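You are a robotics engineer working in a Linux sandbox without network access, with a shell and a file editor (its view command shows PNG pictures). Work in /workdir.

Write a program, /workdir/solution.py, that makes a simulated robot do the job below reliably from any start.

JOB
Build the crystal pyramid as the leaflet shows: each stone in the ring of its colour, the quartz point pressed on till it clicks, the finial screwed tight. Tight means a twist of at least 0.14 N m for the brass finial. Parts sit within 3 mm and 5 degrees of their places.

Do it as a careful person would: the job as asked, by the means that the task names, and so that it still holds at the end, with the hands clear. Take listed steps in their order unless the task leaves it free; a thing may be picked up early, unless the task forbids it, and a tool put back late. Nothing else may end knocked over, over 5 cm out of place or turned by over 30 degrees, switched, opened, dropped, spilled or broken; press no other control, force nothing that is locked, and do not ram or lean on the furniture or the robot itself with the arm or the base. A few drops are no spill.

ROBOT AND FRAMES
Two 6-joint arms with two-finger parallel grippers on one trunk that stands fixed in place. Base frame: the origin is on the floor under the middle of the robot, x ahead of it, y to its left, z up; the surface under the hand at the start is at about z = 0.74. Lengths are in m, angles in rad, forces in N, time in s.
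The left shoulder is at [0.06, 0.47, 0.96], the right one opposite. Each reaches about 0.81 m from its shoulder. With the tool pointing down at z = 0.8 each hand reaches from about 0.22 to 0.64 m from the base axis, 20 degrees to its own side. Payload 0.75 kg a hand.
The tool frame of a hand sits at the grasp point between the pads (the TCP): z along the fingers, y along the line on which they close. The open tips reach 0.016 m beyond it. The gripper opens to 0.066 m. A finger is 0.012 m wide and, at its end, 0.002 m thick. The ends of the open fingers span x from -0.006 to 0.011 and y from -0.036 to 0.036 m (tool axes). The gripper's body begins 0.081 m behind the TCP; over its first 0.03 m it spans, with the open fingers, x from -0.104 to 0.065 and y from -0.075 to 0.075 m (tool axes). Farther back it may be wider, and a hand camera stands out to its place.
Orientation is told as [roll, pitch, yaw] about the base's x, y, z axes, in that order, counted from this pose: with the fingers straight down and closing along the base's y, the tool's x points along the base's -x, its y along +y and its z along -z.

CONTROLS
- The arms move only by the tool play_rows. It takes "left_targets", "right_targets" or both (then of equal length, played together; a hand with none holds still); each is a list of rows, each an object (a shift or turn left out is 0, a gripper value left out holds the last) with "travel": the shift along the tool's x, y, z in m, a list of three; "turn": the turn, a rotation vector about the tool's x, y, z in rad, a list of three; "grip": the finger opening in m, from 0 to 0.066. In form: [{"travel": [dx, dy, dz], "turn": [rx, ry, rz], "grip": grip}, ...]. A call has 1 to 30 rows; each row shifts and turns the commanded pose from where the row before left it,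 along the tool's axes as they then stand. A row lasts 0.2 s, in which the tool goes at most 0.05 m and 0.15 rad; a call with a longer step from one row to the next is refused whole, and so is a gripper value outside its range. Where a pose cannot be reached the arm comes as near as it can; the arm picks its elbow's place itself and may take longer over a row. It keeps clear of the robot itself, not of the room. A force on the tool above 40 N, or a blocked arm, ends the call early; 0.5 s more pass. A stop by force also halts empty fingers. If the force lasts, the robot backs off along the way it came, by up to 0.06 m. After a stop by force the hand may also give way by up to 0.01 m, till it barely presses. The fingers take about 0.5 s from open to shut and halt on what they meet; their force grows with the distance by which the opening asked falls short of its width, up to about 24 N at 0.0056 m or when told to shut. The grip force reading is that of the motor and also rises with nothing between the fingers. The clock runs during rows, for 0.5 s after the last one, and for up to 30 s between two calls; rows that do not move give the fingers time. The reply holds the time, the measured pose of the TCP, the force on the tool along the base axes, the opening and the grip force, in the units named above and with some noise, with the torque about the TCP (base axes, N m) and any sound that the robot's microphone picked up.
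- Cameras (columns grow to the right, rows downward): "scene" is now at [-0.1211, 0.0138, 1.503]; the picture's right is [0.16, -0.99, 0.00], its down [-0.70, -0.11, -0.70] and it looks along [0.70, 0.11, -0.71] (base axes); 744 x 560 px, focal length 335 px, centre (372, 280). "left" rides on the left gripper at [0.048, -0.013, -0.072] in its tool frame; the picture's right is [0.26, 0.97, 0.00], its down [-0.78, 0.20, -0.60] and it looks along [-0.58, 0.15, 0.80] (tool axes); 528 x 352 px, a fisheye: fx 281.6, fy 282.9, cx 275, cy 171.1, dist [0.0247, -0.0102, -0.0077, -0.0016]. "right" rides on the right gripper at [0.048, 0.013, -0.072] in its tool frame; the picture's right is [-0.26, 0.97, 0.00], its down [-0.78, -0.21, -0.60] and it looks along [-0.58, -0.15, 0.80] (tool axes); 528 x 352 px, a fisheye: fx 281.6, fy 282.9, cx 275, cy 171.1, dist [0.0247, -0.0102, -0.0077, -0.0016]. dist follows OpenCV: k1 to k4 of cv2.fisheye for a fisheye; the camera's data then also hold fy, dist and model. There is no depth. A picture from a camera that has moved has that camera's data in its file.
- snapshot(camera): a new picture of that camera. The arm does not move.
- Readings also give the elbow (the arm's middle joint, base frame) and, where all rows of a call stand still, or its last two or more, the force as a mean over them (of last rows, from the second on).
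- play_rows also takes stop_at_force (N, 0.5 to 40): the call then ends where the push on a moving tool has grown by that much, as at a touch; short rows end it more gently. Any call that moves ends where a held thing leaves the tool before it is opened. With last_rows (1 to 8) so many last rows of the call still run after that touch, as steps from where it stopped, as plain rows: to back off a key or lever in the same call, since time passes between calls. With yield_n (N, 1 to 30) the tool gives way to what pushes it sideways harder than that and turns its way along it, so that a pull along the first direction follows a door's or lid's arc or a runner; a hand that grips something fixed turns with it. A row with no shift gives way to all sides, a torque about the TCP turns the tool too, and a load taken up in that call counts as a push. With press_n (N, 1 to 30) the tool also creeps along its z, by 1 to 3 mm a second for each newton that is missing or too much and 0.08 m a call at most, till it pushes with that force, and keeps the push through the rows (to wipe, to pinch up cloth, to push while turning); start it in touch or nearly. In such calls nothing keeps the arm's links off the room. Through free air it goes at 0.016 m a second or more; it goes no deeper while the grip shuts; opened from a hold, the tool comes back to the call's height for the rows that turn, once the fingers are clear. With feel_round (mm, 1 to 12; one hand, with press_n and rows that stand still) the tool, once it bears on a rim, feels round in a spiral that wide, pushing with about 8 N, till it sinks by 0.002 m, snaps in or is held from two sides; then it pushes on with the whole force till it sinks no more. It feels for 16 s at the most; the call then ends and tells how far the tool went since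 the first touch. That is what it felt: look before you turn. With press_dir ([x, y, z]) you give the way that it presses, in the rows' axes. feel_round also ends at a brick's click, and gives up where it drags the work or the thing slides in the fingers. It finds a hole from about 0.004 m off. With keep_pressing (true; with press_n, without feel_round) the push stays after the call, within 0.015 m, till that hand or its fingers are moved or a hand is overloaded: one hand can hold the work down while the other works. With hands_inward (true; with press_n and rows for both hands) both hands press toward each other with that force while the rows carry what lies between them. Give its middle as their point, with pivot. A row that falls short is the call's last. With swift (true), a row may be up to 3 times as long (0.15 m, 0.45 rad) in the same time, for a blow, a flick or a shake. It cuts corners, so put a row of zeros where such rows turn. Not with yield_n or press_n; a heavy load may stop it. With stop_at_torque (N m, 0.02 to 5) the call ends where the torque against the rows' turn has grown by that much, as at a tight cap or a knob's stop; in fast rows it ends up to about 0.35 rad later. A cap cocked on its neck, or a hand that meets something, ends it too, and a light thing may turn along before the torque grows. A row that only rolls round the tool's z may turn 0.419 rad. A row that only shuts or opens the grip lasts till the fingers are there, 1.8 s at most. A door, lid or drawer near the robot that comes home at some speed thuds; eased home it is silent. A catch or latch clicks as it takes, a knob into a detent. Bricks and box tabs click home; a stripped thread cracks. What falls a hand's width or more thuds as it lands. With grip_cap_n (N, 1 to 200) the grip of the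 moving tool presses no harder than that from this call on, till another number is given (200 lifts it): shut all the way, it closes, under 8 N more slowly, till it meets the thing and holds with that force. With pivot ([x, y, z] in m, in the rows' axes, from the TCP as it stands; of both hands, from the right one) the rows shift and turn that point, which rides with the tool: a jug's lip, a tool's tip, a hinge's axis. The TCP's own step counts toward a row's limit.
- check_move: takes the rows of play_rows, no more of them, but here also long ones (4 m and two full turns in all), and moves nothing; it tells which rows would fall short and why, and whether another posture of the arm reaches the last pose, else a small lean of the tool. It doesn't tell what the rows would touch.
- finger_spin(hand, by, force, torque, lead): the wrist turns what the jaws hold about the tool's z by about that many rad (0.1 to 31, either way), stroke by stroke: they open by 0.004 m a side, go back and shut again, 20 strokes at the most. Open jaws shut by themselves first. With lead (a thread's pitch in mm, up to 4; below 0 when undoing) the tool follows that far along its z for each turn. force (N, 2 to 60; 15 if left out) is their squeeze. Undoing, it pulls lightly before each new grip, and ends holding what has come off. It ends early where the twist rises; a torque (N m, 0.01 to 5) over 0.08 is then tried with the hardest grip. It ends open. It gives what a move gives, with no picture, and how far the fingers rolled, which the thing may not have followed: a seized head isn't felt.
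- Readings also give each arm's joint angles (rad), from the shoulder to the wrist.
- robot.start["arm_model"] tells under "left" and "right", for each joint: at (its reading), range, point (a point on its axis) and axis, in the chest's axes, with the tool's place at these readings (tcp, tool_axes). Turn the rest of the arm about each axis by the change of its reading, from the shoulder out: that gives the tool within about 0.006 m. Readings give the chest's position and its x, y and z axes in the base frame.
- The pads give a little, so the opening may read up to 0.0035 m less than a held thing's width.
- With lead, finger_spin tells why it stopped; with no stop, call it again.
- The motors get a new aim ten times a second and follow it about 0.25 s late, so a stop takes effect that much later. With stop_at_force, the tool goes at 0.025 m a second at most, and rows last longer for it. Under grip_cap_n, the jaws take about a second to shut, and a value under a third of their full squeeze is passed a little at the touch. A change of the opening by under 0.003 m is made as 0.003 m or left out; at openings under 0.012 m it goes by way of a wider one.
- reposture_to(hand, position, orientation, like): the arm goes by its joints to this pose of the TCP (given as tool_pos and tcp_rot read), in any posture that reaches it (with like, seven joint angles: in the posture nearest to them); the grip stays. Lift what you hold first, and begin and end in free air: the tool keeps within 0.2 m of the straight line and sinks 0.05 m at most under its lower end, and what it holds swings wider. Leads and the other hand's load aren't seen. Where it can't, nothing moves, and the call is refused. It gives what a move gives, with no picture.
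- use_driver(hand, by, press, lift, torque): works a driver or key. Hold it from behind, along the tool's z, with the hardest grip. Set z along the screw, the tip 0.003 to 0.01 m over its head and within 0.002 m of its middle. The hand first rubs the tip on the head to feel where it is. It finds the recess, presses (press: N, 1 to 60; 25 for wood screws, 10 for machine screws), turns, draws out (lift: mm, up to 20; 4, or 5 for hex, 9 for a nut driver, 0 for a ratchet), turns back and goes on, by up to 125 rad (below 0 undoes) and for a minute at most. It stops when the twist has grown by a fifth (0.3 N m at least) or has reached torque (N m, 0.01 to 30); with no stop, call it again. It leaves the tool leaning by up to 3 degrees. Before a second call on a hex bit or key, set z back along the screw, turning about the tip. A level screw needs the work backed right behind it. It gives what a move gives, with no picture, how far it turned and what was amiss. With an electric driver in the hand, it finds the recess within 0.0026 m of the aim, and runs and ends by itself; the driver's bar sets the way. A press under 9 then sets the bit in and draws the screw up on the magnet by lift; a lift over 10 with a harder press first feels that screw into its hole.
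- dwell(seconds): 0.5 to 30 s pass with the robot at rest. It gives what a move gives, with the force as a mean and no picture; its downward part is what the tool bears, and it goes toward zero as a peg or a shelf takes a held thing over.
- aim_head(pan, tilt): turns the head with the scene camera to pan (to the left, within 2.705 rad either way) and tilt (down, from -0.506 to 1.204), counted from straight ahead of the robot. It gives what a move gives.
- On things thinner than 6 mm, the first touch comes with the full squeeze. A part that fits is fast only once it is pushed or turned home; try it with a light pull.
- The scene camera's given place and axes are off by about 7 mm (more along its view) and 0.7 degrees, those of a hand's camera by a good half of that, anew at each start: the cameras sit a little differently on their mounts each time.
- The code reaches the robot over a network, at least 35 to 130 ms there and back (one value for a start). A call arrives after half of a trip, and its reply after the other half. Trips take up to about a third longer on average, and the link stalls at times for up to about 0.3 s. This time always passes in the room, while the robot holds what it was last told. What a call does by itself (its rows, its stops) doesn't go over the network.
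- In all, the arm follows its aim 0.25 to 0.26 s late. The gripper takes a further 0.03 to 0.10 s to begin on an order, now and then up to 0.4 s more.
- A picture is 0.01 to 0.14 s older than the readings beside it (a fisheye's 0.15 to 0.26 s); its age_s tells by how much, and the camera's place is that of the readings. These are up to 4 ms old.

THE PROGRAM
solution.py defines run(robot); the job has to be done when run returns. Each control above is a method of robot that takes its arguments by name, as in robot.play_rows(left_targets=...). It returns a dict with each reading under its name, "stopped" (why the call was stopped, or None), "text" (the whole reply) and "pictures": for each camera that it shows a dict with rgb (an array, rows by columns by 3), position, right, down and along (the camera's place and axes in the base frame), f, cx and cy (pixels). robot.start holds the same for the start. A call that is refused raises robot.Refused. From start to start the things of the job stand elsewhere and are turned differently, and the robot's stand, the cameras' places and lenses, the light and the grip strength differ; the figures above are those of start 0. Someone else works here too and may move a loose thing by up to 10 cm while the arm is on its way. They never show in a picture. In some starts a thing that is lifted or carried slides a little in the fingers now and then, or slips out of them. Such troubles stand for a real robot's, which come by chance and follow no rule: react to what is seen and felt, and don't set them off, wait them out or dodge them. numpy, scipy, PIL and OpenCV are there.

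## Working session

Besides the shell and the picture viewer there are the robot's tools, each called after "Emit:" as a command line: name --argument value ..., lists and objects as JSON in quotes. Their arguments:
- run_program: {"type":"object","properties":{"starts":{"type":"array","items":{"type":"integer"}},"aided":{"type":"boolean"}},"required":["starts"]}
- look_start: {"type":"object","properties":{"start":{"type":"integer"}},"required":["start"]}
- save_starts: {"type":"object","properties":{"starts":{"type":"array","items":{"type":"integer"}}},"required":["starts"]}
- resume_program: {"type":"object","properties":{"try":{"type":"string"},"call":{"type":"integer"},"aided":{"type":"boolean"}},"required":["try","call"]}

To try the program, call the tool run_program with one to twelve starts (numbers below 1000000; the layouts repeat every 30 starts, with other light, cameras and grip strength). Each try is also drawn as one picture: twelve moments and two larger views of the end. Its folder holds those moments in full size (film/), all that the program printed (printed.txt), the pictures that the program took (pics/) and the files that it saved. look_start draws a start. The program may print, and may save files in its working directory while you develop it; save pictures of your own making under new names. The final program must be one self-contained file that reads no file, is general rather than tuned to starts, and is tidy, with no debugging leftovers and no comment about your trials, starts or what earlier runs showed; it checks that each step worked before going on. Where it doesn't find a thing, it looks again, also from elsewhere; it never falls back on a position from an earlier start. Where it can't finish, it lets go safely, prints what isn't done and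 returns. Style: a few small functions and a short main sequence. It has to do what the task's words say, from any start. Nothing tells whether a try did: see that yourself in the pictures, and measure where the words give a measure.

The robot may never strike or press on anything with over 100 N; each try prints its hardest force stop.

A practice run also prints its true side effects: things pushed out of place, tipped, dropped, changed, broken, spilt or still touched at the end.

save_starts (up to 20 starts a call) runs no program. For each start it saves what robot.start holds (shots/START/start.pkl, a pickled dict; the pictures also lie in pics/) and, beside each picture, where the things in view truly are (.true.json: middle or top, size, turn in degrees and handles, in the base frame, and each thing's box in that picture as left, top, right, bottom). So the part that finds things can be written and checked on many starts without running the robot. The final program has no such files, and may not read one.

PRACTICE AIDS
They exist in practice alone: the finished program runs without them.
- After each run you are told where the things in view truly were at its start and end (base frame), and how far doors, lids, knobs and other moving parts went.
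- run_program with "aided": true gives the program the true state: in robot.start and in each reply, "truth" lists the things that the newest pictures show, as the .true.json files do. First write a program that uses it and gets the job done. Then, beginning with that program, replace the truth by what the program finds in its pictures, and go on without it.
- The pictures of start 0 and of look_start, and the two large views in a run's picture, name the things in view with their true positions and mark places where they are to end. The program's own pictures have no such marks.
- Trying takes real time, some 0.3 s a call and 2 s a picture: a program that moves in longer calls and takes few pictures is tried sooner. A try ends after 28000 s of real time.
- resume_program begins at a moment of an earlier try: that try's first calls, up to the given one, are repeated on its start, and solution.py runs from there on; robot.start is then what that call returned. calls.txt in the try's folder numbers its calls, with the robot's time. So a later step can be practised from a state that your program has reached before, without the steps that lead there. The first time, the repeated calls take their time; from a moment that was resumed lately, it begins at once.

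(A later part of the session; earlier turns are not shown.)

```bash
cd /workdir && cat src/f_arm.py src/g_calib.py
```

```text
# ---------------------------------------------------------------------------------------------- the arms

ELBOW_OFFSET, UPPER_ARM, FOREARM, WRIST, REACH = 0.0595, 0.3001, 0.3001, 0.1998, 0.6025
JOINT_LOW, JOINT_HIGH = np.array([-2.5, -1.7, 0.3, -2.9, 0.2, -3.0]), np.array([2.5, 1.215, 3.0, 2.9, 2.15, 3.0])
JOINT_PLAY = np.array([0.002, 0.0115, 0.005, 0.0014, 0.0025, 0.0014])
JOINT_STIFFNESS = np.array([120, 220, 180, 50, 130, 10])
DECK_FRONT, DECK_TOP = 0.18, 0.845
OPEN = 0.066


def shoulder(side):
    return np.array([0.06, 0.47 * side, 0.96])


def forward(joints, side):
    return (yawed(-side * joints[0], shoulder(side)) @ pitched(joints[1]) @ pitched(joints[2], (ELBOW_OFFSET, 0, UPPER_ARM))
            @ yawed(-side * joints[3], (0, 0, FOREARM)) @ pitched(joints[4]) @ yawed(-side * joints[5]) @ frame((0, 0, WRIST)))


def inverse(pose, side):
    """The elbow-up joint angles for a tool pose; out of reach, the elbow comes out straight."""
    wrist = pose[:3, 3] - WRIST * pose[:3, 2] - shoulder(side)
    upper, crook = np.hypot(ELBOW_OFFSET, UPPER_ARM), np.arctan2(ELBOW_OFFSET, UPPER_ARM)
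    bend = np.arccos(np.clip((wrist @ wrist - upper ** 2 - FOREARM ** 2) / (2 * upper * FOREARM), -1, 1))
    lift = np.arctan2(norm(wrist[:2]), wrist[2]) - np.arctan2(FOREARM * np.sin(bend), upper + FOREARM * np.cos(bend))
    hand = (yawed(heading(wrist)) @ pitched(lift + bend))[:3, :3].T @ pose[:3, :3]
    return np.array([-side * heading(wrist), lift - crook, bend + crook, -side * heading(hand[:, 2]),
                     np.arccos(np.clip(hand[2, 2], -1, 1)), -side * np.arctan2(hand[2, 1], -hand[2, 0])])


class Arm:
    """One arm: its readings, its calibration, what it holds and its basic moves."""
    shape = HAND

    def __init__(self, robot, name):
        self.robot, self.name, self.side = robot, name, 1 if name == 'left' else -1
        self.offsets, self.base, self.tool = np.zeros(6), np.eye(4), np.eye(4)
        self.mount, self.lens, self.mat, self.left_bound = MOUNTS[self.side], MOUNTS[self.side], None, 0.62
        self.load, self.hold, self.first_hold, self.heard = None, None, None, ''
        self.note(robot.start)
        self.sent, self.taut, self.adrift = self.joints, np.zeros(6), True

    def note(self, reply):
        read = frame(reply[self.name + '_tool_pos'], Rotation.from_euler('xyz', reply[self.name + '_tcp_rot']).as_rotvec())
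        self.joints, self.opening, self.reply = inverse(read @ DOWN, self.side), reply[self.name + '_width'], reply
        self.heard += str(reply.get('heard') or '')
        if self.load:
            self.load.pose = self.pose @ self.hold

    @property
    def pose(self):
        return self.pose_at(self.joints)

    def pose_at(self, joints):
        return self.base @ forward(joints + self.offsets, self.side) @ self.tool

    def joints_for(self, pose):
        return inverse(inv(self.base) @ pose @ inv(self.tool), self.side) - self.offsets

    def room(self, joints):
        """The hand's gap to the robot's deck, as the controller reckons it, and to the furniture at the table's left end."""
        read = carry(forward(joints, self.side), HAND.skin)
        deck = np.maximum(read[:, 0] - DECK_FRONT, read[:, 2] - DECK_TOP).min()
        return min(deck, self.left_bound - carry(self.pose_at(joints), HAND.skin)[:, 1].max())

    def slack(self, pose):
        """How far the arm would be from its limits at a pose, in radians; below zero it is out of reach."""
        joints = self.joints_for(pose)
        slack = min((joints - JOINT_LOW).min(), (JOINT_HIGH - joints).min(), joints[2] + self.offsets[2] - JOINT_LOW[2])
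        return slack if slack < 0 else min(slack, 18 * self.room(joints))

    def within_reach(self, pose):
        """The pose, drawn in towards the shoulder as far as need be."""
        wrist = carry(inv(self.base) @ pose, np.array([0, 0, -WRIST])) - shoulder(self.side)
        excess = norm(wrist[:2]) - max(REACH ** 2 - wrist[2] ** 2, 0) ** 0.5
        return frame(-max(excess, 0) * unit(wrist * (1, 1, 0))) @ pose

    def bearing(self, place):
        return heading(place[:2] - shoulder(self.side)[:2])

    def rest_pose(self):
        place = np.array([0.28, 0.47 * self.side, 1.05])
        return pointing(self.bearing(place), 0, place)

    def rows(self, path):
        poses = [forward(joints, self.side) for joints in [self.sent, *path]]
        for before, after in zip(poses, poses[1:]):
            step = screw(inv(before) @ after)
            count = int(max(norm(step[:3]) / 0.048, norm(step[3:]) / 0.145)) + 1
            for k in range(count):
                travel = frame(turn=-step[3:] * k / count)[:3, :3] @ step[:3] / count
                yield {'travel': travel.tolist(), 'turn': (step[3:] / count).tolist()}

    def play(self, path, grip=None, **options):
        """Sends the arm through a list of joint angles, a row each. Gives the reason if it was stopped."""
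        rows, stopped = list(self.rows(path)), None
        if grip is not None:
            rows[0]['grip'] = float(np.clip(grip, 0, OPEN))
        while rows and not stopped:
            self.note(self.robot.play_rows(**{self.name + '_targets': rows[:30]}, **options))
            rows, stopped = rows[30:], self.reply['stopped'] or next((key for key in self.reply if 'out of reach' in key), None)
        self.sent, self.adrift = self.joints if stopped else path[-1], self.adrift or bool(stopped)
        if self.load and self.opening < 0.4 * self.load.width:
            lost, self.load = self.load, None
            lost.pose, lost.seated = None, False
            raise Trouble(f'the {lost.name} has slipped out of the fingers')
        return stopped

    def steer(self, path, grip=None, **options):
        """Follows a list of tool poses from where the arm is, taking up each joint's play where it turns back.

        Tells whether it met something; that is a trouble unless the options ask to stop at a force.
        """
        commands, last, command = [], self.joints, self.sent
        for goal in (self.joints_for(self.within_reach(pose)) for pose in path):
            taut = np.clip(self.taut + (goal - last) / 0.002, -1, 1)
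            command = command + goal - last + (taut - self.taut) * JOINT_PLAY
            commands.append(command)
            self.taut, last = taut, goal
        stopped = self.play(commands, grip, **options)
        if stopped and not options:
            raise Trouble(stopped)
        return bool(stopped)

    def glide(self, goal, grip=None):
        self.steer(between(self.pose, goal, 0.012), grip)

    def plumb(self, goal, step=0.02, **options):
        """Goes straight down or up to a pose, slowing towards the end; what is amiss sideways is put right at once."""
        height = self.pose[2, 3] - goal[2, 3]
        count = int(1.5 * abs(height) / step) + 1
        return self.steer([raised(goal, height * (1 - np.sin(np.pi / 2 * (k + 1) / count))) for k in range(count)], **options)

    def touch(self, goal, force=8):
        """Goes gently down towards a pose, and tells whether it met something on the way."""
        return self.plumb(goal, 0.004, stop_at_force=force)

    def feel(self):
        """Feels round for a hole under the held part."""
        self.play([self.sent], press_n=8, press_dir=(-self.pose[2, :3]).tolist(), feel_round=4)
        self.reposture(self.joints)

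    def push(self, force, wobble):
        """Pushes straight down while circling a little. The soft arm has to be aimed slantwise for that, the way it gives."""
        slopes = np.array([(self.pose_at(self.joints + 1e-6 * joint) - self.pose)[:3, 3] for joint in np.eye(6)])
        gives, start = unit(1e12 * slopes.T @ (slopes[:, 2] / JOINT_STIFFNESS)), self.pose_at(self.sent)
        shifts = np.r_[np.zeros((14, 3)), ring(wobble, 14), np.zeros((2, 3))] if wobble else np.zeros((18, 3))
        self.play([self.joints_for(frame(shift) @ start) for shift in shifts],
                  press_n=float(min(force * gives[2], 30)), press_dir=(-gives @ self.pose[:3, :3]).tolist())
        self.reposture(self.joints)

    def roll(self, wrist, **options):
        """Turns the last joint alone to an angle, counted anticlockwise from above. Gives the reason if it was stopped."""
        turn = wrist * self.side - self.sent[5]
        return self.play(np.linspace(self.sent, self.sent + (0, 0, 0, 0, 0, turn), int(abs(turn) / 0.143) + 2)[1:], **options)

    def grip(self, opening):
        self.play([self.sent], opening)

    def arc(self, start, end):
        """Joint angles on the way between two sets of them, with no sag under the straight line."""
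        first, last = forward(start, self.side), forward(end, self.side)
        count = int(max(norm(last[:3, 3] - first[:3, 3]) / 0.028, np.abs(end - start).max() / 0.09)) + 2
        for share in (1 - np.cos(np.pi * np.arange(1, count + 1) / count)) / 2:
            pose = forward(start + share * (end - start), self.side)
            lifted = inverse(raised(pose, max(first[2, 3] + share * (last[2, 3] - first[2, 3]) - pose[2, 3], 0)), self.side)
            yield lifted if lifted[2] > JOINT_LOW[2] else start + share * (end - start)

    def sweep(self, goal, grip=None):
        """Moves by the joints to a pose in free air."""
        if self.slack(goal) < -0.03:
            raise Trouble('a pose is out of reach')
        end = self.joints_for(goal)
        if self.adrift:
            self.reposture(self.joints)
        self.taut = np.clip(self.taut + (end - self.sent) / 0.01, -1, 1)
        stopped = self.play(list(self.arc(self.sent, end)), grip)
        if stopped:
            raise Trouble(stopped)

    def reposture(self, joints):
        """Goes to some joint angles as an absolute aim, after which the commanded pose is known again."""
        pose = forward(joints, self.side)
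        self.note(self.robot.reposture_to(hand=self.name, position=pose[:3, 3].tolist(), like=np.insert(joints, 2, 0).tolist(),
                                          orientation=Rotation.from_matrix((pose @ DOWN)[:3, :3]).as_euler('xyz').tolist()))
        self.sent, self.adrift = joints, False

    def picture(self):
        picture = Picture(self.robot.snapshot(camera=self.name)['pictures'][self.name], self.pose @ self.lens, self.mount, self.opening)
        picture.joints = self.joints
        if self.mat is not None:
            picture.classify(self.mat)
        return picture


# ---------------------------------------------------------------------------------------------- calibration

# Three straight edges of a finger, in millimetres, y counted from its pad.
FINGER_EDGES = np.array([[(-1.12, -0.14, 16.85), (-21.76, 5.61, -40.06)], [(4.76, -0.15, 16.8), (-1.12, -0.14, 16.85)],
                         [(17.63, 21.29, -27.52), (7.69, -0.2, 22.19)]])


def find_mount(arm, pictures):
    """The camera's true place on the hand, from the outline of the open fingers."""
    steps = np.linspace(0.08, 0.92, 16)[:, None]
    edges = [np.c_[(a + steps * (b - a) + (0, OPEN / 2 / MM, 0)) * (1, side, 1), np.tile(unit(b - a) * (side, 1, side), (16, 1))]
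             for a, b in FINGER_EDGES for side in (1, -1)]
    fingers, blend = Shape(marks=edges), copy.copy(pictures[0])
    blend.pose, blend.fingers, blend.light = MOUNTS[arm.side], [], np.mean([picture.light for picture in pictures], 0)
    points, _, normals, _ = outline(blend, fingers, np.eye(4), ())
    shifts = np.stack(np.meshgrid(*[np.arange(-0.016, 0.0161, 0.0016)] * 3), -1).reshape(-1, 3)
    pixels, bright = blend.project(points + shifts[:, None]), np.log(blend.light.mean(2) + 0.05)
    scores = (sample(bright, pixels + 4 * normals) - sample(bright, pixels - 4 * normals)).mean(1)
    pose, quality, _ = fit([blend], fingers, frame(shifts[scores.argmax()]), [0.005] * 3 + [0.0045] * 3, radii=(5, 3, 2, 2, 2))
    if quality < 0.5:
        raise Trouble('the fingers do not show in the hand camera')
    return inv(pose) @ MOUNTS[arm.side]


def views_of(arm, target, heights):
    """Tool poses at some heights whose camera shows the target clear of the fingers, the easiest first."""
    poses, sight = [], arm.mount[:3, :3] @ unit(np.array([0, -0.28, 1]))
    for swing, tilt, lean, height in itertools.product((-1.1, -0.6, 0, 0.6, 1.1), (0, 0.25, 0.5, 0.75), (-0.25, 0, 0.25), heights):
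        pose = pointing(arm.bearing(target) + swing, tilt) @ frame(turn=(lean, 0, 0))
        eye, ray = carry(pose, arm.mount[:3, 3]), pose[:3, :3] @ sight
        pose[:3, 3] = target - eye + ray * (height + eye[2] - target[2]) / ray[2]
        if arm.slack(pose) > 0.1 and pose[0, 3] > 0.26:
            poses.append((abs(swing) + abs(tilt - 0.25) + 2 * abs(lean) + 0.2 / arm.slack(pose), pose))
    return [pose for _, pose in sorted(poses, key=lambda pair: pair[0])]


def most_unlike(arm, poses, count):
    """Some of the poses, as unlike each other in their joint angles as can be."""
    joints, chosen = np.array([arm.joints_for(pose) * (1, 1, 1, 1, 1, 0.5) for pose in poses]), [0][:len(poses)]
    while len(chosen) < min(count, len(poses)):
        chosen.append(int(norm(joints[:, None] - joints[chosen], axis=2).min(1).argmax()))
    return [poses[k] for k in sorted(chosen, key=lambda k: joints[k, 5])]


def find_plinth(picture, guess, others=(), reach=0.09):
    """The plinth's pose as one hand picture shows it, with the share of its edges found and their information."""
    survey = Survey([picture], guess[:2, 3] - 0.13 - reach, guess[:2, 3] + 0.13 + reach)
    _, pose = next(survey.search(PLINTH, [yawed(heading(guess[:, 0]) + turn) for turn in np.arange(-0.24, 0.25, 0.06)]))
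    return fit([picture], PLINTH, pose, [0.03] * 3 + [0.1] * 3, others, radii=(10, 8, 6, 4, 3, 2, 2))


def solve_offsets(arms, sightings, plinths):
    """Sets each arm's joint offsets, base, tool and lens so that they explain all sightings, and gives the plinth poses.

    A sighting is (arm, joint angles, number of the plinth pose, plinth in the camera, information matrix).
    """
    whiteners = [inv(np.linalg.cholesky(inv(information) + np.diag([0.0003] * 3 + [0.0018] * 3) ** 2)) for *_, information in sightings]
    own_spreads = [0.04] * 6 + [0.0015, 0.0015, 0.001] + [0.001, 0.001, 0.002, 0.003, 0.003]
    spreads = np.r_[own_spreads, own_spreads, np.tile([0.02, 0.02, 0.05], len(plinths))]
    centre = np.concatenate([np.zeros(28)] + [np.r_[pose[:2, 3], heading(pose[:, 0])] for pose in plinths])

    def adopt(numbers):
        for arm, own in zip(arms, numbers[:28].reshape(2, 14)):
            arm.offsets, arm.base, arm.tool = own[:6], frame(own[6:9]), frame((*own[9:11], 0), (*own[12:], 0))
            arm.lens = frame(own[11] * unit(PAD[:3, 3] - arm.mount[:3, 3])) @ arm.mount
        return [yawed(yaw, (x, y, TABLE)) for x, y, yaw in numbers[28:].reshape(-1, 3)]

    def misses(numbers):
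        placed = adopt(numbers)
        errors = [screw(inv(arm.pose_at(joints) @ arm.lens @ seen) @ placed[k]) for arm, joints, k, seen, _ in sightings]
        return np.concatenate([w @ e for w, e in zip(whiteners, errors)] + [(numbers - centre) / spreads])

    rough = least_squares(misses, centre, x_scale=spreads, max_nfev=3).x
    return adopt(least_squares(misses, rough, x_scale=spreads, loss='soft_l1', f_scale=2, max_nfev=5).x)
```

```bash
cd /workdir && cat src/h_bench.py src/i_plan.py
```

```text
# ---------------------------------------------------------------------------------------------- the bench

LOW, HIGH = np.array([0.15, -0.6]), np.array([0.82, 0.68])
OWN_BODY = np.concatenate([block_points(0.1, 0.16, -0.6, 0.6, 0.1)[::3] + (0, 0, TABLE)]
                          + [ring(0.075, 24) + (0.06, 0.47 * side, z) for side in (1, -1) for z in np.arange(0.86, 1.05, 0.02)])


def best_first(pairs):
    return sorted(pairs, key=lambda pair: -pair[0])


def cheapest_first(pairs):
    return sorted(pairs, key=lambda pair: pair[0])


def upright(pose):
    return yawed(heading(pose[:, 0]), (*pose[:2, 3], TABLE))


def rested(part, pose):
    """The pose, made quite upright or level if the part nearly stands on the table, or a peg nearly lies on it or on the plinth."""
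    middle = carry(pose, np.array([0, 0, part.height / 2]))
    for level in (TABLE, TABLE + 0.026):
        if part.shape in RACKED and abs(pose[2, 2]) < 0.1 and abs(middle[2] - part.width / 2 - level) < 0.004:
            return frame((*middle[:2], level)) @ part.lying([heading(-pose[:, 2])])[0]
    return upright(pose) if pose[2, 2] > 0.98 and abs(pose[2, 3] - TABLE) < 0.003 else pose


def longest_run(values):
    """The first and last index of the stretch with the greatest sum."""
    sums = np.cumsum(values)
    last = (sums - np.minimum.accumulate(sums)).argmax()
    return np.array([sums[:last + 1].argmin(), last])


class Bench:
    """What is known of the table and of the things on it."""

    def __init__(self, robot):
        self.robot, self.arms = robot, [Arm(robot, 'left'), Arm(robot, 'right')]
        self.plinth = Part('plinth', PLINTH, (0, 81.6, 24), 22, order=4, aims=RIM_AIMS)
        self.rack, self.parts = Part('rack', RACK, order=1), kit()
        self.roof = self.parts[-2]
        self.clutter, self.mat, self.head_error, self.berth = OWN_BODY, None, np.eye(4), np.zeros(2)
        self.sightings, self.plinth_poses = [], []

    def other(self, arm):
        return self.arms[arm is self.arms[0]]

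    def things(self, *but):
        return [thing for thing in (self.plinth, self.rack, *self.parts) if thing.pose is not None and thing not in but]

    def loose(self, *but):
        return [part for part in self.things(self.plinth, self.rack, *but) if not part.seated]

    def fallen(self):
        """The loose parts that lie on or over the plinth."""
        return [part for part in self.loose() if np.abs(carry(inv(self.plinth.pose), part.skin)[:, :2]).max(1).min() < 0.09]

    def exposed(self):
        """The seated parts that no later one shuts in."""
        return [part for k, part in enumerate(self.parts) if part.seated
                and not any(later.seated and later.shape is LIDS.get(part.shape, PYRAMID) for later in self.parts[k + 1:])]

    def obstacles(self, *but):
        return [self.clutter] + [thing.skin for thing in self.things(*but)]

    def known(self, *but):
        return np.concatenate([np.zeros((0, 3))] + self.obstacles(*but)[1:])

    def put(self, thing, pose):
        """Notes where a thing is; what is seated on the plinth goes with it."""
        thing.pose = upright(pose) if thing is self.plinth else pose
        for part in self.parts:
            if part.seated and all(part is not arm.load for arm in self.arms):
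                part.pose = self.plinth.pose @ part.seat

    def head_picture(self):
        data = self.robot.snapshot(camera='scene')['pictures']['scene']
        axes = Rotation.from_matrix(np.array([data['right'], data['down'], data['along']]).T)
        picture = Picture(data, self.head_error @ frame(data['position'], axes.as_rotvec()))
        picture.classify(mat_colour([picture]))
        return picture

    def map_table(self, pictures):
        """Finds the mat, and takes whatever hides the wood beside or behind it as a heap to keep clear of."""
        survey = Survey(pictures, LOW, HIGH, self.known())
        mat, wood, places = survey.layer(0, ('mat',)), survey.layer(0, ('wood',)), survey.grid
        middle = (np.abs(places - (0.44, 0.05)) < (0.1, 0.33))[..., ::-1]
        (x0, x1), (y0, y1) = (longest_run((mat * middle[..., k:k + 1]).sum(1 - k) @ (1, -0.6)) * survey.CELL + LOW[k] for k in (0, 1))
        self.mat = np.array([(x0, y0), (x1, y0), (x1, y1), (x0, y1)])
        outside = (places[..., 0] > x0 + 0.05) & ((places < (x0, y0)) | (places > (x1, y1))).any(2)
        hidden = cv2.morphologyEx((outside & (wood @ (1, -0.2) < 0)).astype('u1'), cv2.MORPH_OPEN, np.ones((5, 5)))
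        depth = cv2.distanceTransform(cv2.morphologyEx(hidden, cv2.MORPH_CLOSE, np.ones((15, 15))), cv2.DIST_L2, 3) * survey.CELL
        heap = np.dstack([places, TABLE + np.minimum(3 * depth, 0.2)])[::4, ::4]
        self.clutter = np.r_[OWN_BODY, heap[(depth[::4, ::4] > 0) & (depth[::4, ::4] < 0.1)]]
        self.arms[0].left_bound = max(y1 + 0.27, 0.6)

    def weigh(self, thing, pictures, guess, loose=False, shape=None):
        """Fits a resting thing to some pictures, starting from a guess. Gives the weight of the evidence and the pose."""
        shape, others, points = shape or thing.shape, self.things(thing), carry(guess, thing.shape.skin)
        lean = 0.25 if loose else 0.04 if thing.shape in RACKED else 0.002
        spread, foot = [0.01, 0.01, 0.008 if loose else 0.001, lean, lean, 0.1], frame((*points[:, :2].mean(0), points[:, 2].min()))
        radii = (12, 8, 6, 4, 3, 2, 2)[len(pictures) > 3:]
        pose, quality, _ = fit(pictures, shape, guess, spread, others, radii, inv(guess) @ foot)
        return quality * colour_match(pictures, shape, pose, others), pose

    def search(self, thing, pictures, stances, about=None, shape=None):
        """Searches the table, or the part of it about a pose, for a thing. Gives pairs of evidence and pose, the best first."""
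        low, high = (LOW, HIGH) if about is None else (about[:2, 3] - 0.15, about[:2, 3] + 0.15)
        likely, found = list(Survey(pictures, low, high, self.known(thing)).search(shape or thing.shape, stances, 4)), []
        for score, rough in likely:
            if score >= 0.6 * likely[0][0]:
                evidence, pose = self.weigh(thing, pictures, rough, shape=shape)
                found.append((evidence * min(score / 0.4, 1), pose))
        return best_first(found)

    def either_way(self, part, pictures, guess):
        """Weighs a loose part at a guessed pose and turned end for end. It cannot be deep in the plinth, and is more likely upright."""
        found = []
        for start in (guess, guess @ pitched(np.pi, (0, 0, part.height))):
            evidence, pose = self.weigh(part, pictures, start, loose=True)
            buried = gaps_to_blocks(PLINTH.blocks, carry(inv(self.plinth.pose) @ pose, part.shape.skin)).min() < -0.006
            found.append((0 if buried else evidence + 0.03 * pose[2, 2], pose))
        return best_first(found)[0]

    def search_build(self, part, pictures):
        """Searches over and about the plinth for a part that may lean or hang there. Gives pairs of evidence and pose."""
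        middle = self.plinth.pose[:2, 3]
        likely = list(Survey(pictures, middle - 0.2, middle + 0.2, self.known(part, self.plinth, self.rack)).roam(part.shape, 4))
        return [self.either_way(part, pictures, rough) for score, rough in likely if score > 0.7 * likely[0][0]]

    def spot(self, thing, pictures):
        """Brings a resting thing's pose up to date from close pictures; it may have been moved some way."""
        evidence, pose = self.weigh(thing, pictures, thing.pose)
        if evidence < 0.45:
            stances = [frame((*-thing.pose[:2, 3], -TABLE)) @ thing.pose] if thing.order > 4 else thing.stances
            evidence, pose = best_first([(1.2 * evidence, pose)] + self.search(thing, pictures, stances, thing.pose))[0]
        if evidence < 0.3:
            raise Trouble(f'the {thing.name} is not where it was')
        self.put(thing, pose)

    def spot_plinth(self, picture):
        """The plinth's pose as a close picture shows it, which takes up what is left of the arm's error there.

        If the frames hide its edges, it is enough that the pyramid frame shows where it should be.
        """
        others = self.things(self.plinth) + [arm for arm in self.arms if arm.mount is not picture.mount]
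        for _ in range(2):
            pose, quality, _ = fit([picture], PLINTH, self.plinth.pose, [0.003, 0.003, 0.001, 0.004, 0.004, 0.02], others, (14, 10, 6, 4, 3, 2, 2))
            if quality > 0.55:
                self.put(self.plinth, pose)
                return pose
            if self.roof.seated and self.near_seat(self.roof, self.plinth.pose @ self.roof.seat, [picture]) is not None:
                return self.plinth.pose
            self.spot(self.plinth, [picture])
        raise Trouble('the plinth does not show clearly')

    def near_seat(self, part, seat, pictures, play=0.0012):
        """Fits a part near a seat; it may rock in a hole of the plinth or be wedged in its mouth. Gives its pose, or None."""
        others, spread = self.things(part), [play, play, 0.001 if part.fast else 0.004] + [20 * play] * 2 + [0.04]
        hole = frame((0, 0, 0.018 - part.seat[2, 3]))
        fits = [fit(pictures, part.shape, seat, spread, others, radii + (8, 6, 4, 3, 2, 2), hole) for radii in ((), (18, 12))]
        best, mouth = max(fits, key=lambda result: result[1]), seat @ frame((0, 0, part.depth))
        if best[1] < 0.75 and mouth[2, 3] < TABLE + 0.028:
            wedged = [mouth @ frame(turn=lean * axis) @ frame((0, 0, -sunk)) for lean, sunk in ((0.12, 0.007), (0.3, 0.005)) for axis in ring(1, 8)]
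            best = challenge(best, 10 + 2 * len(pictures), pictures, part.shape, wedged, [play, play, 0.002, 0.08, 0.08, 0.01], others, mouth)
        pose, quality, _ = best
        return pose if quality > 0.42 and quality + colour_match(pictures, part.shape, pose, others) > 0.95 else None

    def finial_seat(self, plinth, pictures):
        """The finial's seat on the pyramid frame, which can sway and twist on its posts."""
        roof = self.near_seat(self.roof, plinth @ self.roof.seat, pictures)
        return (plinth if roof is None else roof @ inv(self.roof.seat)) @ self.parts[-1].seat

    def check_seat(self, part, pictures):
        """Notes whether some pictures show a part seated, and fitted. A tight finial is where the frame under it is."""
        seat = self.plinth.pose @ part.seat
        if part.shape is FINIAL and part.fast:
            pose, gauge = self.finial_seat(self.plinth.pose, pictures), carry(inv(part.seat) @ self.roof.seat, PYRAMID.skin)
        else:
            pose, gauge = self.near_seat(part, seat, pictures), part.shape.skin
        if pose is None and part.fast and part.shape in FASTENED:
            pose = seat
        if pose is None and part.fitted and colour_match(pictures, part.shape, seat, self.things(part)) > 0.35:
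            pose = seat
        part.pose, part.seated, part.fitted = pose, False, False
        if pose is not None:
            astray = carry(pose, gauge) - carry(seat, gauge)
            straight = norm(astray, axis=1).max() < 0.003
            part.seated = straight or part.shape in FASTENED or (astray[:, 2].max() < 0.003 and part.shape not in STONE.values())
            part.fitted = straight and part.fast


class Floor:
    """How far each place on the table is from some obstacles and from a line round the mat and the strip left of it."""
    CELL = 0.003

    def __init__(self, mat, clouds):
        self.free = np.zeros(((HIGH - LOW) / self.CELL).astype(int), 'u1')
        corners = np.array(self.cells(mat + [(0, 0), (0, 0), (0, 0.09), (0, 0.09)]))[::-1].T.astype('i4')
        cv2.polylines(cv2.fillConvexPoly(self.free, corners, 1), [corners], True, 1, int(0.04 / self.CELL))
        self.free[self.cells(np.concatenate(clouds))] = 0
        self.gaps = cv2.distanceTransform(self.free, cv2.DIST_L2, 3) * self.CELL

    def cells(self, points):
        cells = np.clip(np.round((points[..., :2] - LOW) / self.CELL).astype(int), 0, np.array(self.free.shape) - 1)
        return cells[..., 0], cells[..., 1]

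    def room(self, places, points):
        """For each place, the least gap of some points set about it."""
        return self.gaps[self.cells(places[:, None, :2] + points[:, :2])].min(1)


# ---------------------------------------------------------------------------------------------- planning

SPARE_TO_TAKE, SPARE_TO_LEAVE, LEAST_GAP, TOLL = 0.012, 0.008, 0.0015, 4
Plan = collections.namedtuple('Plan', 'cost arm grasp goal')
NO_PLAN = Plan(np.inf, None, None, None)


class Space:
    """The obstacles about a hand with some opening; those with a finite toll can be cleared away."""

    def __init__(self, arm, clouds, opening, tolls=np.inf):
        self.arm, self.points, self.blocks, self.tolls = arm, np.concatenate(clouds), hand_blocks(opening, arm.side), tolls
        self.owners = np.repeat(np.arange(len(clouds)), [len(cloud) for cloud in clouds])

    def gaps(self, pose):
        """The gap between the hand and each obstacle, the table last, up to 0.03."""
        local, gaps = carry(inv(pose), self.points), np.full(self.owners[-1] + 2, 0.03)
        near = (np.abs(local - (-0.02, 0, -0.12)) < (0.12, 0.11, 0.17)).all(1)
        np.minimum.at(gaps, self.owners[near], gaps_to_blocks(self.blocks, local[near]))
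        gaps[-1] = min(carry(pose, HAND_EDGES)[:, 2].min() - TABLE, 0.03)
        return gaps

    def gaps_on_the_way(self, pose):
        return np.minimum(self.gaps(pose), self.gaps(raised(pose, 0.025)))

    def strain(self, pose, rise):
        """How awkward it is to come down to a pose from some height: tight, tilted or at the end of the reach."""
        if abs(pose[2, 1]) > 0.35 or pose[2, 2] > -0.5:
            return np.inf
        slack = self.arm.slack(pose)
        if min(slack, self.arm.slack(raised(pose, rise))) < 0.03:
            return np.inf
        gaps, stretch = self.gaps_on_the_way(pose), norm(pose[:3, 3] - WRIST * pose[:3, 2] - shoulder(self.arm.side))
        tight = np.where(gaps < LEAST_GAP, self.tolls, 0.006 / np.maximum(gaps, LEAST_GAP) - 0.2).sum()
        return tight + 0.2 / slack + 20 * max(stretch - 0.52, 0) + 6 * (1 + pose[2, 2])


class Planner:
    """Plans grips and places for one part. Loose parts in the way cost a toll; reserved points are kept clear of."""

    def __init__(self, bench, part, toll=np.inf, reserved=()):
        self.bench, self.part, self.toll = bench, part, toll
        self.reserved = [points[points[:, 2] < TABLE + part.height + 0.02] for points in reserved]
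        self.loose, self.obstacles = bench.loose(part), bench.obstacles(part)
        self.tolls = np.array([np.inf, *(toll if thing in self.loose else np.inf for thing in bench.things(part)), np.inf])

    def space(self, arm, spare):
        return Space(arm, self.obstacles, self.part.width + spare, self.tolls)

    def shunning(self, pose):
        """The extra strain of tool poses like those with which the part has given trouble."""
        return sum(2 * np.exp(-norm(screw(inv(old) @ pose) * (10, 10, 10, 2, 2, 2)) ** 2) for old in self.part.shunned)

    def grips(self, arm):
        """The grips in which the hand's body clears the part; it strains to hold it off its pinch point, or the tie frame aslant."""
        part, body = self.part, hand_blocks(0, arm.side)[4:]
        return [(40 * (abs((grip @ PAD)[2, 3] - part.pinch[2]) + abs(grip[2, 0]) * (part.shape is TIE)), grip) for grip in part.grips
                if gaps_to_blocks(body, carry(inv(grip), part.shape.skin)).min() > 0.004]

    def grasps(self, arm):
        """For each grip, its easiest turn where the part is: the strain, the grip and the tool pose in the part's frame."""
        part, space, found = self.part, self.space(arm, SPARE_TO_TAKE), []
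        for extra, grip in self.grips(arm):
            options = [turn @ grip for turn in turns(part.order)]
            strains = [space.strain(part.pose @ grasp, 0.04) + self.shunning(part.pose @ grasp) for grasp in options]
            found += [(min(strains) + extra, grip, options[int(np.argmin(strains))])] if min(strains) < np.inf else []
        return found

    def best(self, arm, options, goal, facing=None):
        """The easiest of the grasps with which the part can also be brought to a goal; the camera likes to face a place."""
        space, best = self.space(arm, SPARE_TO_LEAVE), NO_PLAN
        for cost, grip, grasp in cheapest_first(options):
            for turn in turns(self.part.order) if cost < best.cost else []:
                tool = goal @ turn @ grip
                total = cost + space.strain(tool, self.part.depth + 0.04) + self.shunning(tool)
                if facing is not None:
                    total += 0.4 + 4 * (facing - tool[:3, 3])[:2] @ tool[:2, 0]
                if total < best.cost:
                    best = Plan(total, arm, grasp, tool @ inv(grasp))
        return best

    def seating(self, ideal=False):
        """The easiest way to seat the part, taking it where it is or at an ideal place. The finial is held straight, to be spun."""
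        plinth, least_upright, plans = self.bench.plinth.pose, 0.999 if self.part.shape is FINIAL else 0.8, []
        for arm in self.bench.arms:
            options = [(extra, grip, grip) for extra, grip in self.grips(arm)] if ideal else self.grasps(arm)
            options = [option for option in options if -option[1][2, 2] > least_upright]
            plans.append(self.best(arm, options, plinth @ self.part.seat, plinth[:3, 3]))
        return cheapest_first(plans)[0]

    def free_spots(self, arm, stances):
        """A few resting poses with room about them, within reach of an arm and handy for the left one."""
        bench, part, places = self.bench, self.part, slab_points(0.22, 0.66, -0.4, 0.56, TABLE, 0.012)
        floor, bare = (Floor(bench.mat, bench.obstacles(part, *gone) + self.reserved) for gone in ([], self.loose))
        moved, spots, chosen = norm((places - part.pose[:3, 3])[:, :2], axis=1), [], []
        for stance in stances:
            pinches = places[:, None] + [carry(stance @ turn, part.pinch) for turn in turns(4)]
            left, own = (norm((pinches - shoulder(side))[..., :2], axis=2).min(1) for side in (1, arm.side))
            drawbacks = [left - 0.48, 8 * (left - 0.55), own - 0.55, 0.32 - left, 0.27 - places[:, 0], 0.04 - moved]
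            costs = 2 * moved + 20 * np.maximum(drawbacks, 0).sum(0)
            points = carry(stance, part.shape.skin[::len(part.shape.skin) // 60 + 1])
            room, bare_room = floor.room(places, points), bare.room(places, points)
            totals = costs + np.where(room > 0.016, 0.04 / room.clip(0.016, 0.05), self.toll + 0.04 / bare_room.clip(0.016, 0.05))
            spots += [(totals[k], frame(places[k]) @ stance) for k in np.flatnonzero((bare_room > 0.016) & (totals < np.inf))]
        for cost, spot in cheapest_first(spots)[:400]:
            if all(norm(spot[:2] - other[:2]) > 0.04 for _, other in chosen):
                chosen.append((cost, spot))
        return chosen[:6]

    def resting(self, options):
        """The easiest way to stand the part somewhere handy with one of each arm's grasps; failing that, to lay it down."""
        part, plans = self.part, [NO_PLAN]
        for stances in (turns(1 if part.order > 4 else 4, np.pi / 2), part.lying([self.bench.arms[0].bearing(part.pose[:3, 3])])):
            for arm, own in options.items():
                for cost, spot in self.free_spots(arm, stances) if own else []:
                    plan = self.best(arm, own, spot)
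                    plans.append(plan._replace(cost=plan.cost + cost))
            if cheapest_first(plans)[0].arm:
                break
        return cheapest_first(plans)[0]

    def ferrying(self):
        return self.resting({arm: self.grasps(arm) for arm in self.bench.arms})

    def routes(self):
        """Ways to slide the plinth into easy reach of the left arm, best first, as the poses passed."""
        floor, routes = Floor(self.bench.mat, self.bench.obstacles(self.part, *self.loose)), []
        start, yaw, edge = self.part.pose[:3, 3], heading(self.part.pose[:, 0]), PLINTH.marks[:96:2, :3]
        ends, loose = slab_points(0.28, 0.54, -0.05, 0.4, TABLE, 0.01), [part.skin[::5] for part in self.loose]
        reaches = norm((ends - shoulder(1))[:, :2], axis=1)
        drawbacks = 4 * np.maximum(reaches - 0.43, 0) + 5 * np.maximum(0.34 - ends[:, 0], 0)
        for end_yaw in (yaw, np.round(yaw / (np.pi / 2)) * np.pi / 2):
            rooms = floor.room(ends, carry(yawed(end_yaw), edge))
            for k, share in itertools.product(np.flatnonzero((np.abs(reaches - 0.44) < 0.05) & (rooms > 0.016)), (0.5, 0.75, 1)):
                via = start + (ends[k] - start) * (share, 1 - share, 0)
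                places = np.r_[np.linspace(start, via, 8), np.linspace(via, ends[k], 8)[1:]]
                route = [yawed(np.interp(n, (1, 8), (yaw, end_yaw)), place) for n, place in enumerate(places)]
                gaps = floor.gaps[floor.cells(np.array([carry(pose, edge) for pose in route]))].min(1)
                if gaps.min() >= min(gaps[0] - 0.001, 0.012):
                    back = inv(route[3:])[:, :2]
                    blocking = sum(np.abs(back[..., :3] @ points.T + back[..., 3:]).max(1).min() < 0.11 for points in loose)
                    cost = norm(np.diff(places, axis=0), axis=1).sum() + 0.1 * blocking + 0.1 * abs(end_yaw - yaw)
                    routes.append((cost + drawbacks[k] + 0.003 / rooms[k], route))
        return [route for _, route in cheapest_first(routes)]

    def sliding(self, arm):
        """The best route for the plinth along which a grip on its rim lasts, as the goal of a plan."""
        space = self.space(arm, SPARE_TO_LEAVE)
        for route in self.routes()[:60]:
            plans = [NO_PLAN]
            for grasp in (turn @ grip for turn in turns(4) for grip in self.part.grips):
                if all(arm.slack(pose @ grasp) > 0.15 for pose in route):
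                    cost = np.mean([space.strain(pose @ grasp, 0.04) for pose in route[::2]]) + self.shunning(route[0] @ grasp)
                    plans.append(Plan(cost, arm, grasp, route))
            if cheapest_first(plans)[0].arm:
                return cheapest_first(plans)[0]
        return NO_PLAN

    def in_the_way(self, plan, route):
        """The loose parts that hinder a plan on which the part passes some poses, and the points that must stay clear."""
        tools = [pose @ plan.grasp for pose in (self.part.pose, *route)]
        passed = np.concatenate([carry(pose, self.part.shape.skin) for pose in route])
        space, tree = Space(plan.arm, [self.bench.clutter] + [part.skin for part in self.loose], self.part.width + SPARE_TO_TAKE), KDTree(passed[:, :2])
        gaps = np.min([space.gaps_on_the_way(tool) for tool in tools], 0)[1:]
        parts = [part for part, gap in zip(self.loose, gaps) if gap < LEAST_GAP or tree.query(part.skin[:, :2])[0].min() < 0.014]
        return parts, [passed] + [carry(tool, HAND.skin) for tool in tools]
```

```bash
cd /workdir && cat src/j_moves.py
```

```text
# ---------------------------------------------------------------------------------------------- getting about and looking

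def way_across(bench, arm, goal, opening):
    """The lowest poses that lead from over the hand to over a goal: straight, or else by a way farther from the table's end."""
    space, floor = Space(arm, bench.obstacles(arm.load), opening), TABLE + 0.06 * (norm(goal[:2, 3] - arm.pose[:2, 3]) > 0.06)
    tree, lowest = KDTree(space.points), carry(arm.hold, arm.load.shape.skin[::3]) if arm.load else PAD[None, :3, 3]

    def free(joints, least_room):
        pose = arm.pose_at(joints)
        points = carry(pose, lowest)
        return min(space.gaps(pose).min(), tree.query(points)[0].min(), points[:, 2].min() - floor) > 0.022 and arm.room(joints) > least_room

    for inward, level in itertools.product((0, 0.12), np.arange(0.78, 1.14, 0.015)):
        up, over = (raised(pose, max(level - pose[2, 3], 0)) for pose in (arm.pose, goal))
        aside = [frame((0, -inward * arm.side, 0)) @ pose for pose in (up, over) if inward]
        stops = [arm.joints_for(arm.within_reach(pose)) for pose in (up, *aside, over)]
        least_room = min(arm.room(stops[0]), arm.room(stops[-1]), 0.006) - 0.002
        if all(free(joints, least_room) for start, end in zip(stops, stops[1:]) for joints in arm.arc(start, end)):
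            return [up, *aside, over]
    raise Trouble('there is no free way')


def travel(bench, arm, goal, opening=None):
    """Goes up, across and down to a pose."""
    up, *across = way_across(bench, arm, goal, max(opening or 0, arm.opening))
    if up[2, 3] > arm.pose[2, 3]:
        arm.plumb(up)
    for pose in across:
        arm.sweep(arm.within_reach(pose), opening)
    if across[-1][2, 3] > goal[2, 3]:
        arm.plumb(raised(goal, max(arm.pose[2, 3] - goal[2, 3] - 0.004, 0)), 0.004)
        arm.plumb(goal)


def park(bench, arm):
    if norm(arm.pose[:3, 3] - arm.rest_pose()[:3, 3]) > 0.04:
        travel(bench, arm, arm.rest_pose())


def look_from(bench, arm, pose):
    park(bench, bench.other(arm))
    travel(bench, arm, pose, OPEN)
    return arm.picture()


def clear_views(bench, arm, target, heights):
    space = Space(arm, bench.obstacles(), OPEN)
    return [view for view in views_of(arm, target, heights) if min(space.gaps(view).min(), arm.room(arm.joints_for(view))) > 0.025]


def look_around(bench):
    """Pictures of the whole table from both hands and from the head."""
    pictures = []
    for arm in bench.arms:
        for x, y in ((0.3, 0.36), (0.6, 0.38), (0.58, 0.1), (0.3, 0.1)):
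            pictures += [look_from(bench, arm, view) for view in clear_views(bench, arm, np.array([x, y * arm.side, TABLE]), (1.0,))[:1]]
        park(bench, arm)
    return pictures + [bench.head_picture()]


def look_at(bench, thing, count):
    """Close pictures of a thing from several sides."""
    target = thing.skin.mean(0)
    for arm, height in itertools.product(bench.arms[::1 if target[1] > -0.05 else -1], (0.08, 0.12, 0.17, 0.22)):
        views = clear_views(bench, arm, target, (target[2] + height + (0.08 if thing.shape.blocks else 0),))
        if len(views) >= 3 * count:
            return [look_from(bench, arm, view) for view in most_unlike(arm, views[:8 * count], count)]
    return []


def lookout(bench, arm, part, pose):
    """The lowest pose behind a grasp at which the open hand is clear of the part and of all else."""
    space, back = Space(arm, bench.obstacles(), OPEN), pose[:3, 2] * (0.6, 0.6, 1) / pose[2, 2]
    rise = part.skin[:, 2].max() + 0.025 - (pose @ PAD)[2, 3]
    while rise < 0.25 and min(space.gaps(frame(rise * back) @ pose).min(), arm.room(arm.joints_for(frame(rise * back) @ pose))) < 0.015:
        rise += 0.01
    return arm.within_reach(frame(rise * back) @ pose)


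# ---------------------------------------------------------------------------------------------- taking and placing

STROKE, FIRM_TWIST, FULL_TWIST = 2.1, 0.17, 0.22


def pick(bench, arm, part, grasp):
    """Looks at a part from close by, and takes hold of it."""
    planned = part.pose @ grasp
    part.shunned.append(planned)
    picture = look_from(bench, arm, lookout(bench, arm, part, planned))
    if part.seated:
        bench.spot_plinth(picture)
        bench.check_seat(part, [picture])
    else:
        bench.spot(part, [picture])
        part.last_rest = part.pose
    if part.pose is None or norm(screw(inv(planned) @ part.pose @ grasp) * (1, 1, 1, 0.06, 0.06, 0.06)) > 0.012:
        raise Trouble(f'the {part.name} has moved')
    goal = part.pose @ grasp
    arm.glide(raised(goal, arm.pose[2, 3] - goal[2, 3]), part.width + SPARE_TO_TAKE)
    arm.plumb(raised(goal, part.skin[:, 2].max() + 0.012 - (goal @ PAD)[2, 3]), 0.006)
    for gap in (0.005, 0, 0):
        if arm.pose[2, 3] - goal[2, 3] > gap + 0.001 and arm.touch(raised(goal, gap), 12 if gap else 8):
            break
    if arm.pose[2, 3] - goal[2, 3] > 0.005:
        raise Trouble(f'the fingers do not get down to the {part.name}')
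    arm.grip(0)
    if not -0.0055 < arm.opening - part.width < 0.003:
        arm.grip(max(arm.opening, part.width) + SPARE_TO_LEAVE)
        raise Trouble(f'the {part.name} is not in the fingers')
    off = screw(inv(arm.pose @ PAD) @ goal @ PAD) * (1, 0, 1, 0, 1, 0)
    arm.load, arm.heard = part, ''
    arm.hold = arm.first_hold = PAD @ frame(off[:3], off[3:]) @ inv(grasp @ PAD)


def lift(bench, plan, part):
    pick(bench, plan.arm, part, plan.grasp)
    plan.arm.plumb(raised(plan.arm.pose, 0.02), 0.004)


def check_load(bench, arm, picture):
    """Sees how the held part sits in the fingers: as it was taken, or slid down and swivelled between them."""
    part, pads, own = arm.load, arm.pose @ PAD, picture.mount is arm.mount
    others, snug = bench.things(part) + ([] if own else [arm]), [0.001, 0.0003, 0.0015, 0.006, 0.04, 0.01] if own else [0.003] * 3 + [0.06] * 3
    as_taken = fit([picture], part.shape, arm.pose @ arm.first_hold, snug, others, (12, 8, 6, 4, 3, 2, 2), inv(arm.first_hold) @ PAD)
    drops = (0, 0.008, -0.008, 0.018, 0.03)[:5 if part.shape in RACKED else 2]
    slides = list(itertools.product(drops, (0, 0.15, -0.15, 0.3, -0.3, 0.55, -0.55)))[:1 if as_taken[1] > 0.72 else None]
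    starts = [pads @ pitched(swivel) @ inv(pads) @ raised(part.pose, -drop) for drop, swivel in slides]
    best = challenge(as_taken, 6, [picture], part.shape, starts, np.hypot(snug, [0.004, 0, 0.006, 0, 0.12, 0]), others, pads)
    if best[1] > 0.4:
        part.pose, arm.hold = best[0], inv(arm.pose) @ best[0]
        arm.first_hold = arm.first_hold if best is as_taken else arm.hold


def let_go(bench, arm):
    """Opens the fingers and withdraws to where the camera sees the part."""
    part, arm.load = arm.load, None
    arm.grip(arm.opening + 0.0014 + SPARE_TO_LEAVE)
    view = lookout(bench, arm, part, arm.pose)
    arm.plumb(raised(arm.pose, view[2, 3] - arm.pose[2, 3]), 0.01)
    arm.glide(view, OPEN)


def set_down(bench, arm, goal):
    """Rests the held part on the table."""
    part = arm.load
    travel(bench, arm, raised(goal, 0.025) @ inv(arm.hold))
    check_load(bench, arm, arm.picture())
    arm.plumb(raised(goal, 0.008) @ inv(arm.hold), 0.005)
    arm.touch(raised(goal, -0.004) @ inv(arm.hold), 6)
    part.pose = part.last_rest = frame((part.pose - goal)[:3, 3] * (1, 1, 0)) @ goal
    let_go(bench, arm)
    bench.spot(part, [arm.picture()])


def clear_way(planner, plan, route):
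    parts, reserved = planner.in_the_way(plan, route)
    for part in parts:
        ferry(planner.bench, part, reserved)


def ferry(bench, part, reserved=()):
    """Moves a part to a handier place on the table; unless it is making way itself, others make way for it."""
    planner = Planner(bench, part, np.inf if reserved else TOLL, reserved)
    plan = planner.ferrying()
    if plan is NO_PLAN:
        raise Trouble(f'the {part.name} cannot be reached')
    if not reserved:
        clear_way(planner, plan, [plan.goal])
    lift(bench, plan, part)
    set_down(bench, plan.arm, plan.goal)


def put_aside(bench, arm):
    """Frees a hand of what it holds."""
    if arm.load and (arm.load is bench.plinth or arm.load.seated):
        let_go(bench, arm)
    elif arm.load:
        park(bench, bench.other(arm))
        plan = Planner(bench, arm.load).resting({arm: [(0, inv(arm.hold), inv(arm.hold))]})
        set_down(bench, arm, arm.load.last_rest if plan is NO_PLAN else plan.goal)


def post_watcher(bench, arm):
    """Brings the other hand's camera to where it sees the plinth and this hand's load, and gives that arm."""
    watcher, holder = bench.other(arm), KDTree(carry(arm.pose, HAND.skin)[:, :2])
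    for view in clear_views(bench, watcher, carry(bench.plinth.pose, np.array([0, 0, 0.05])), (0.92, 0.96)):
        if holder.query(carry(view, HAND.skin)[:, :2])[0].min() > 0.07:
            travel(bench, watcher, view, OPEN)
            return watcher
    raise Trouble('there is no place to watch from')


def aim(bench, arm, watcher, place):
    """Looks at the held part and its mate, and gives the tool pose at which the part is home."""
    part, picture = arm.load, watcher.picture()
    plinth = bench.spot_plinth(picture)
    check_load(bench, arm, picture)
    goal = plinth @ place
    if part.shape is FINIAL:
        goal[:3, 3] = bench.finial_seat(plinth, [picture])[:3, 3]
    home = goal @ inv(arm.hold)
    if norm(goal[:2, 3] - part.pose[:2, 3]) > 0.025 or arm.slack(home) < 0.03:
        raise Trouble(f'the place of the {part.name} is out of reach')
    if Space(arm, bench.obstacles(part), part.width).gaps(home).min() < 0:
        raise Trouble(f'the {part.name} sits askew in the fingers')
    return home


def lower(arm, home):
    """Lowers the held part till it rests; a rub on the way is not taken for the bottom. A stone would wedge if it were pressed."""
    depth, is_stone = arm.load.depth, arm.load.shape in STONE.values()
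    if not arm.touch(raised(home, depth + 0.002)):
        arm.touch(raised(home, 0.001 if is_stone else -0.005))
    height = arm.pose[2, 3] - home[2, 3]
    if 0.003 < height < depth - 0.003 and arm.load.shape is not FINIAL and not is_stone:
        arm.touch(raised(arm.pose, -height - 0.005), 12)


def has_entered(bench, arm, watcher, seat):
    """Tells whether all of the held part is well into its mate."""
    part = arm.load
    if watcher is not arm or part.shape in RACKED:
        check_load(bench, arm, watcher.picture())
    return (part.skin - carry(seat, part.shape.skin))[:, 2].max() < (0.0085 if part.shape is FINIAL else min(0.6 * part.depth, 0.009))


def check_landing(bench, arm):
    """Sees how a round part sits in the fingers while it stands on the rim of its mate, which tells its distance too."""
    part, picture = arm.load, arm.picture()
    drop = (bench.spot_plinth(picture) @ part.seat)[2, 3] + part.depth - part.pose[2, 3]
    if abs(drop) < 0.003:
        spread = [0.0015, 0.0015, 0.0002, 0.02, 0.02, 0.01]
        pose, quality, _ = fit([picture], part.shape, raised(part.pose, drop), spread, bench.things(part), (12, 8, 6, 4, 3, 2, 2))
        if quality > 0.4:
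            arm.hold = arm.first_hold = inv(arm.pose) @ pose


def insert(bench, arm, goal):
    """Puts the held part into or onto its mate, and gives the arm that watches it.

    After some misses it feels for the hole; a stone would tip over from that, and is aimed a little nearer or farther instead.
    """
    part, place = arm.load, inv(bench.plinth.pose) @ goal
    part.shunned.append(goal @ inv(arm.hold))
    if part.shape is FINIAL:
        place = place @ yawed(STROKE - arm.side * arm.joints_for(goal @ inv(arm.hold))[5])
    hover, is_stone = part.depth + (0.04 if part.seat[2, 3] < 0.02 else 0.024), part.shape in STONE.values()
    travel(bench, arm, raised(bench.plinth.pose @ place, hover) @ inv(arm.hold))
    watcher = post_watcher(bench, arm) if part.shape is TIE else arm
    for misses, nudge in enumerate((0, 0, 0.0012, 0.0012, -0.0012, 0.002)):
        for gap in (0.013, 0.006):
            home = aim(bench, arm, watcher, place)
            home[:2, 3] += is_stone * nudge * unit(home[:2, 0])
            arm.plumb(raised(home, part.depth + gap), 0.004)
        seat = home @ arm.hold
        lower(arm, home)
        part.seated = has_entered(bench, arm, watcher, seat)
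        if misses >= 2 and not (part.seated or is_stone or part.shape is TIE):
            arm.feel()
            part.seated = has_entered(bench, arm, watcher, seat)
        if part.seated:
            return watcher
        if part.order > 4:
            check_landing(bench, arm)
        arm.plumb(raised(arm.pose, seat[2, 3] + hover - part.pose[2, 3]), 0.005)
    raise Trouble(f'the {part.name} does not go home')


def click_home(arm):
    """Presses the quartz point down, and tells whether it clicked."""
    for force, wobble in ((26, 0), (30, 0.004), (32, 0.007)):
        if 'snap' not in arm.heard:
            arm.push(force, wobble)
    arm.grip(arm.load.width + SPARE_TO_LEAVE)
    return 'snap' in arm.heard


def wring(arm):
    """Twists on in small steps till the torque reads well above what is asked for. Tells whether it got firm."""
    torques = [0, 0, 0]
    while np.mean(torques[-3:]) < FULL_TWIST and len(torques) < 20:
        arm.roll(arm.side * arm.sent[5] - 0.04)
        torques.append(arm.reply[arm.name + '_torque'][2])
    return np.mean(torques[-3:]) > FIRM_TWIST


def screw_tight(bench, arm):
    """Screws the finial on stroke by stroke, and tells whether it came down on the frame and withstood a firm twist."""
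    part, gap, snug = arm.load, 0.005, False
    for _ in range(20):
        resisted = wring(arm) if snug else 'torque' in (arm.roll(-STROKE, stop_at_torque=FIRM_TWIST) or '')
        arm.grip(part.width + SPARE_TO_TAKE)
        picture = arm.picture()
        seat = bench.finial_seat(bench.spot_plinth(picture), [picture])
        pose = bench.near_seat(part, raised(seat, gap), [picture], 0.0001)
        if pose is None:
            return False
        gap = pose[2, 3] - seat[2, 3]
        if snug and resisted:
            return True
        snug = resisted and gap < 0.002
        arm.plumb(raised(arm.pose, 0.008), 0.004)
        arm.roll(STROKE)
        arm.plumb(pointing(heading(-arm.pose[:, 0]), 0, pose[:3, 3] + (0, 0, part.pinch[2] + PAD[2, 3])), 0.003)
        arm.grip(0)
    return False
```

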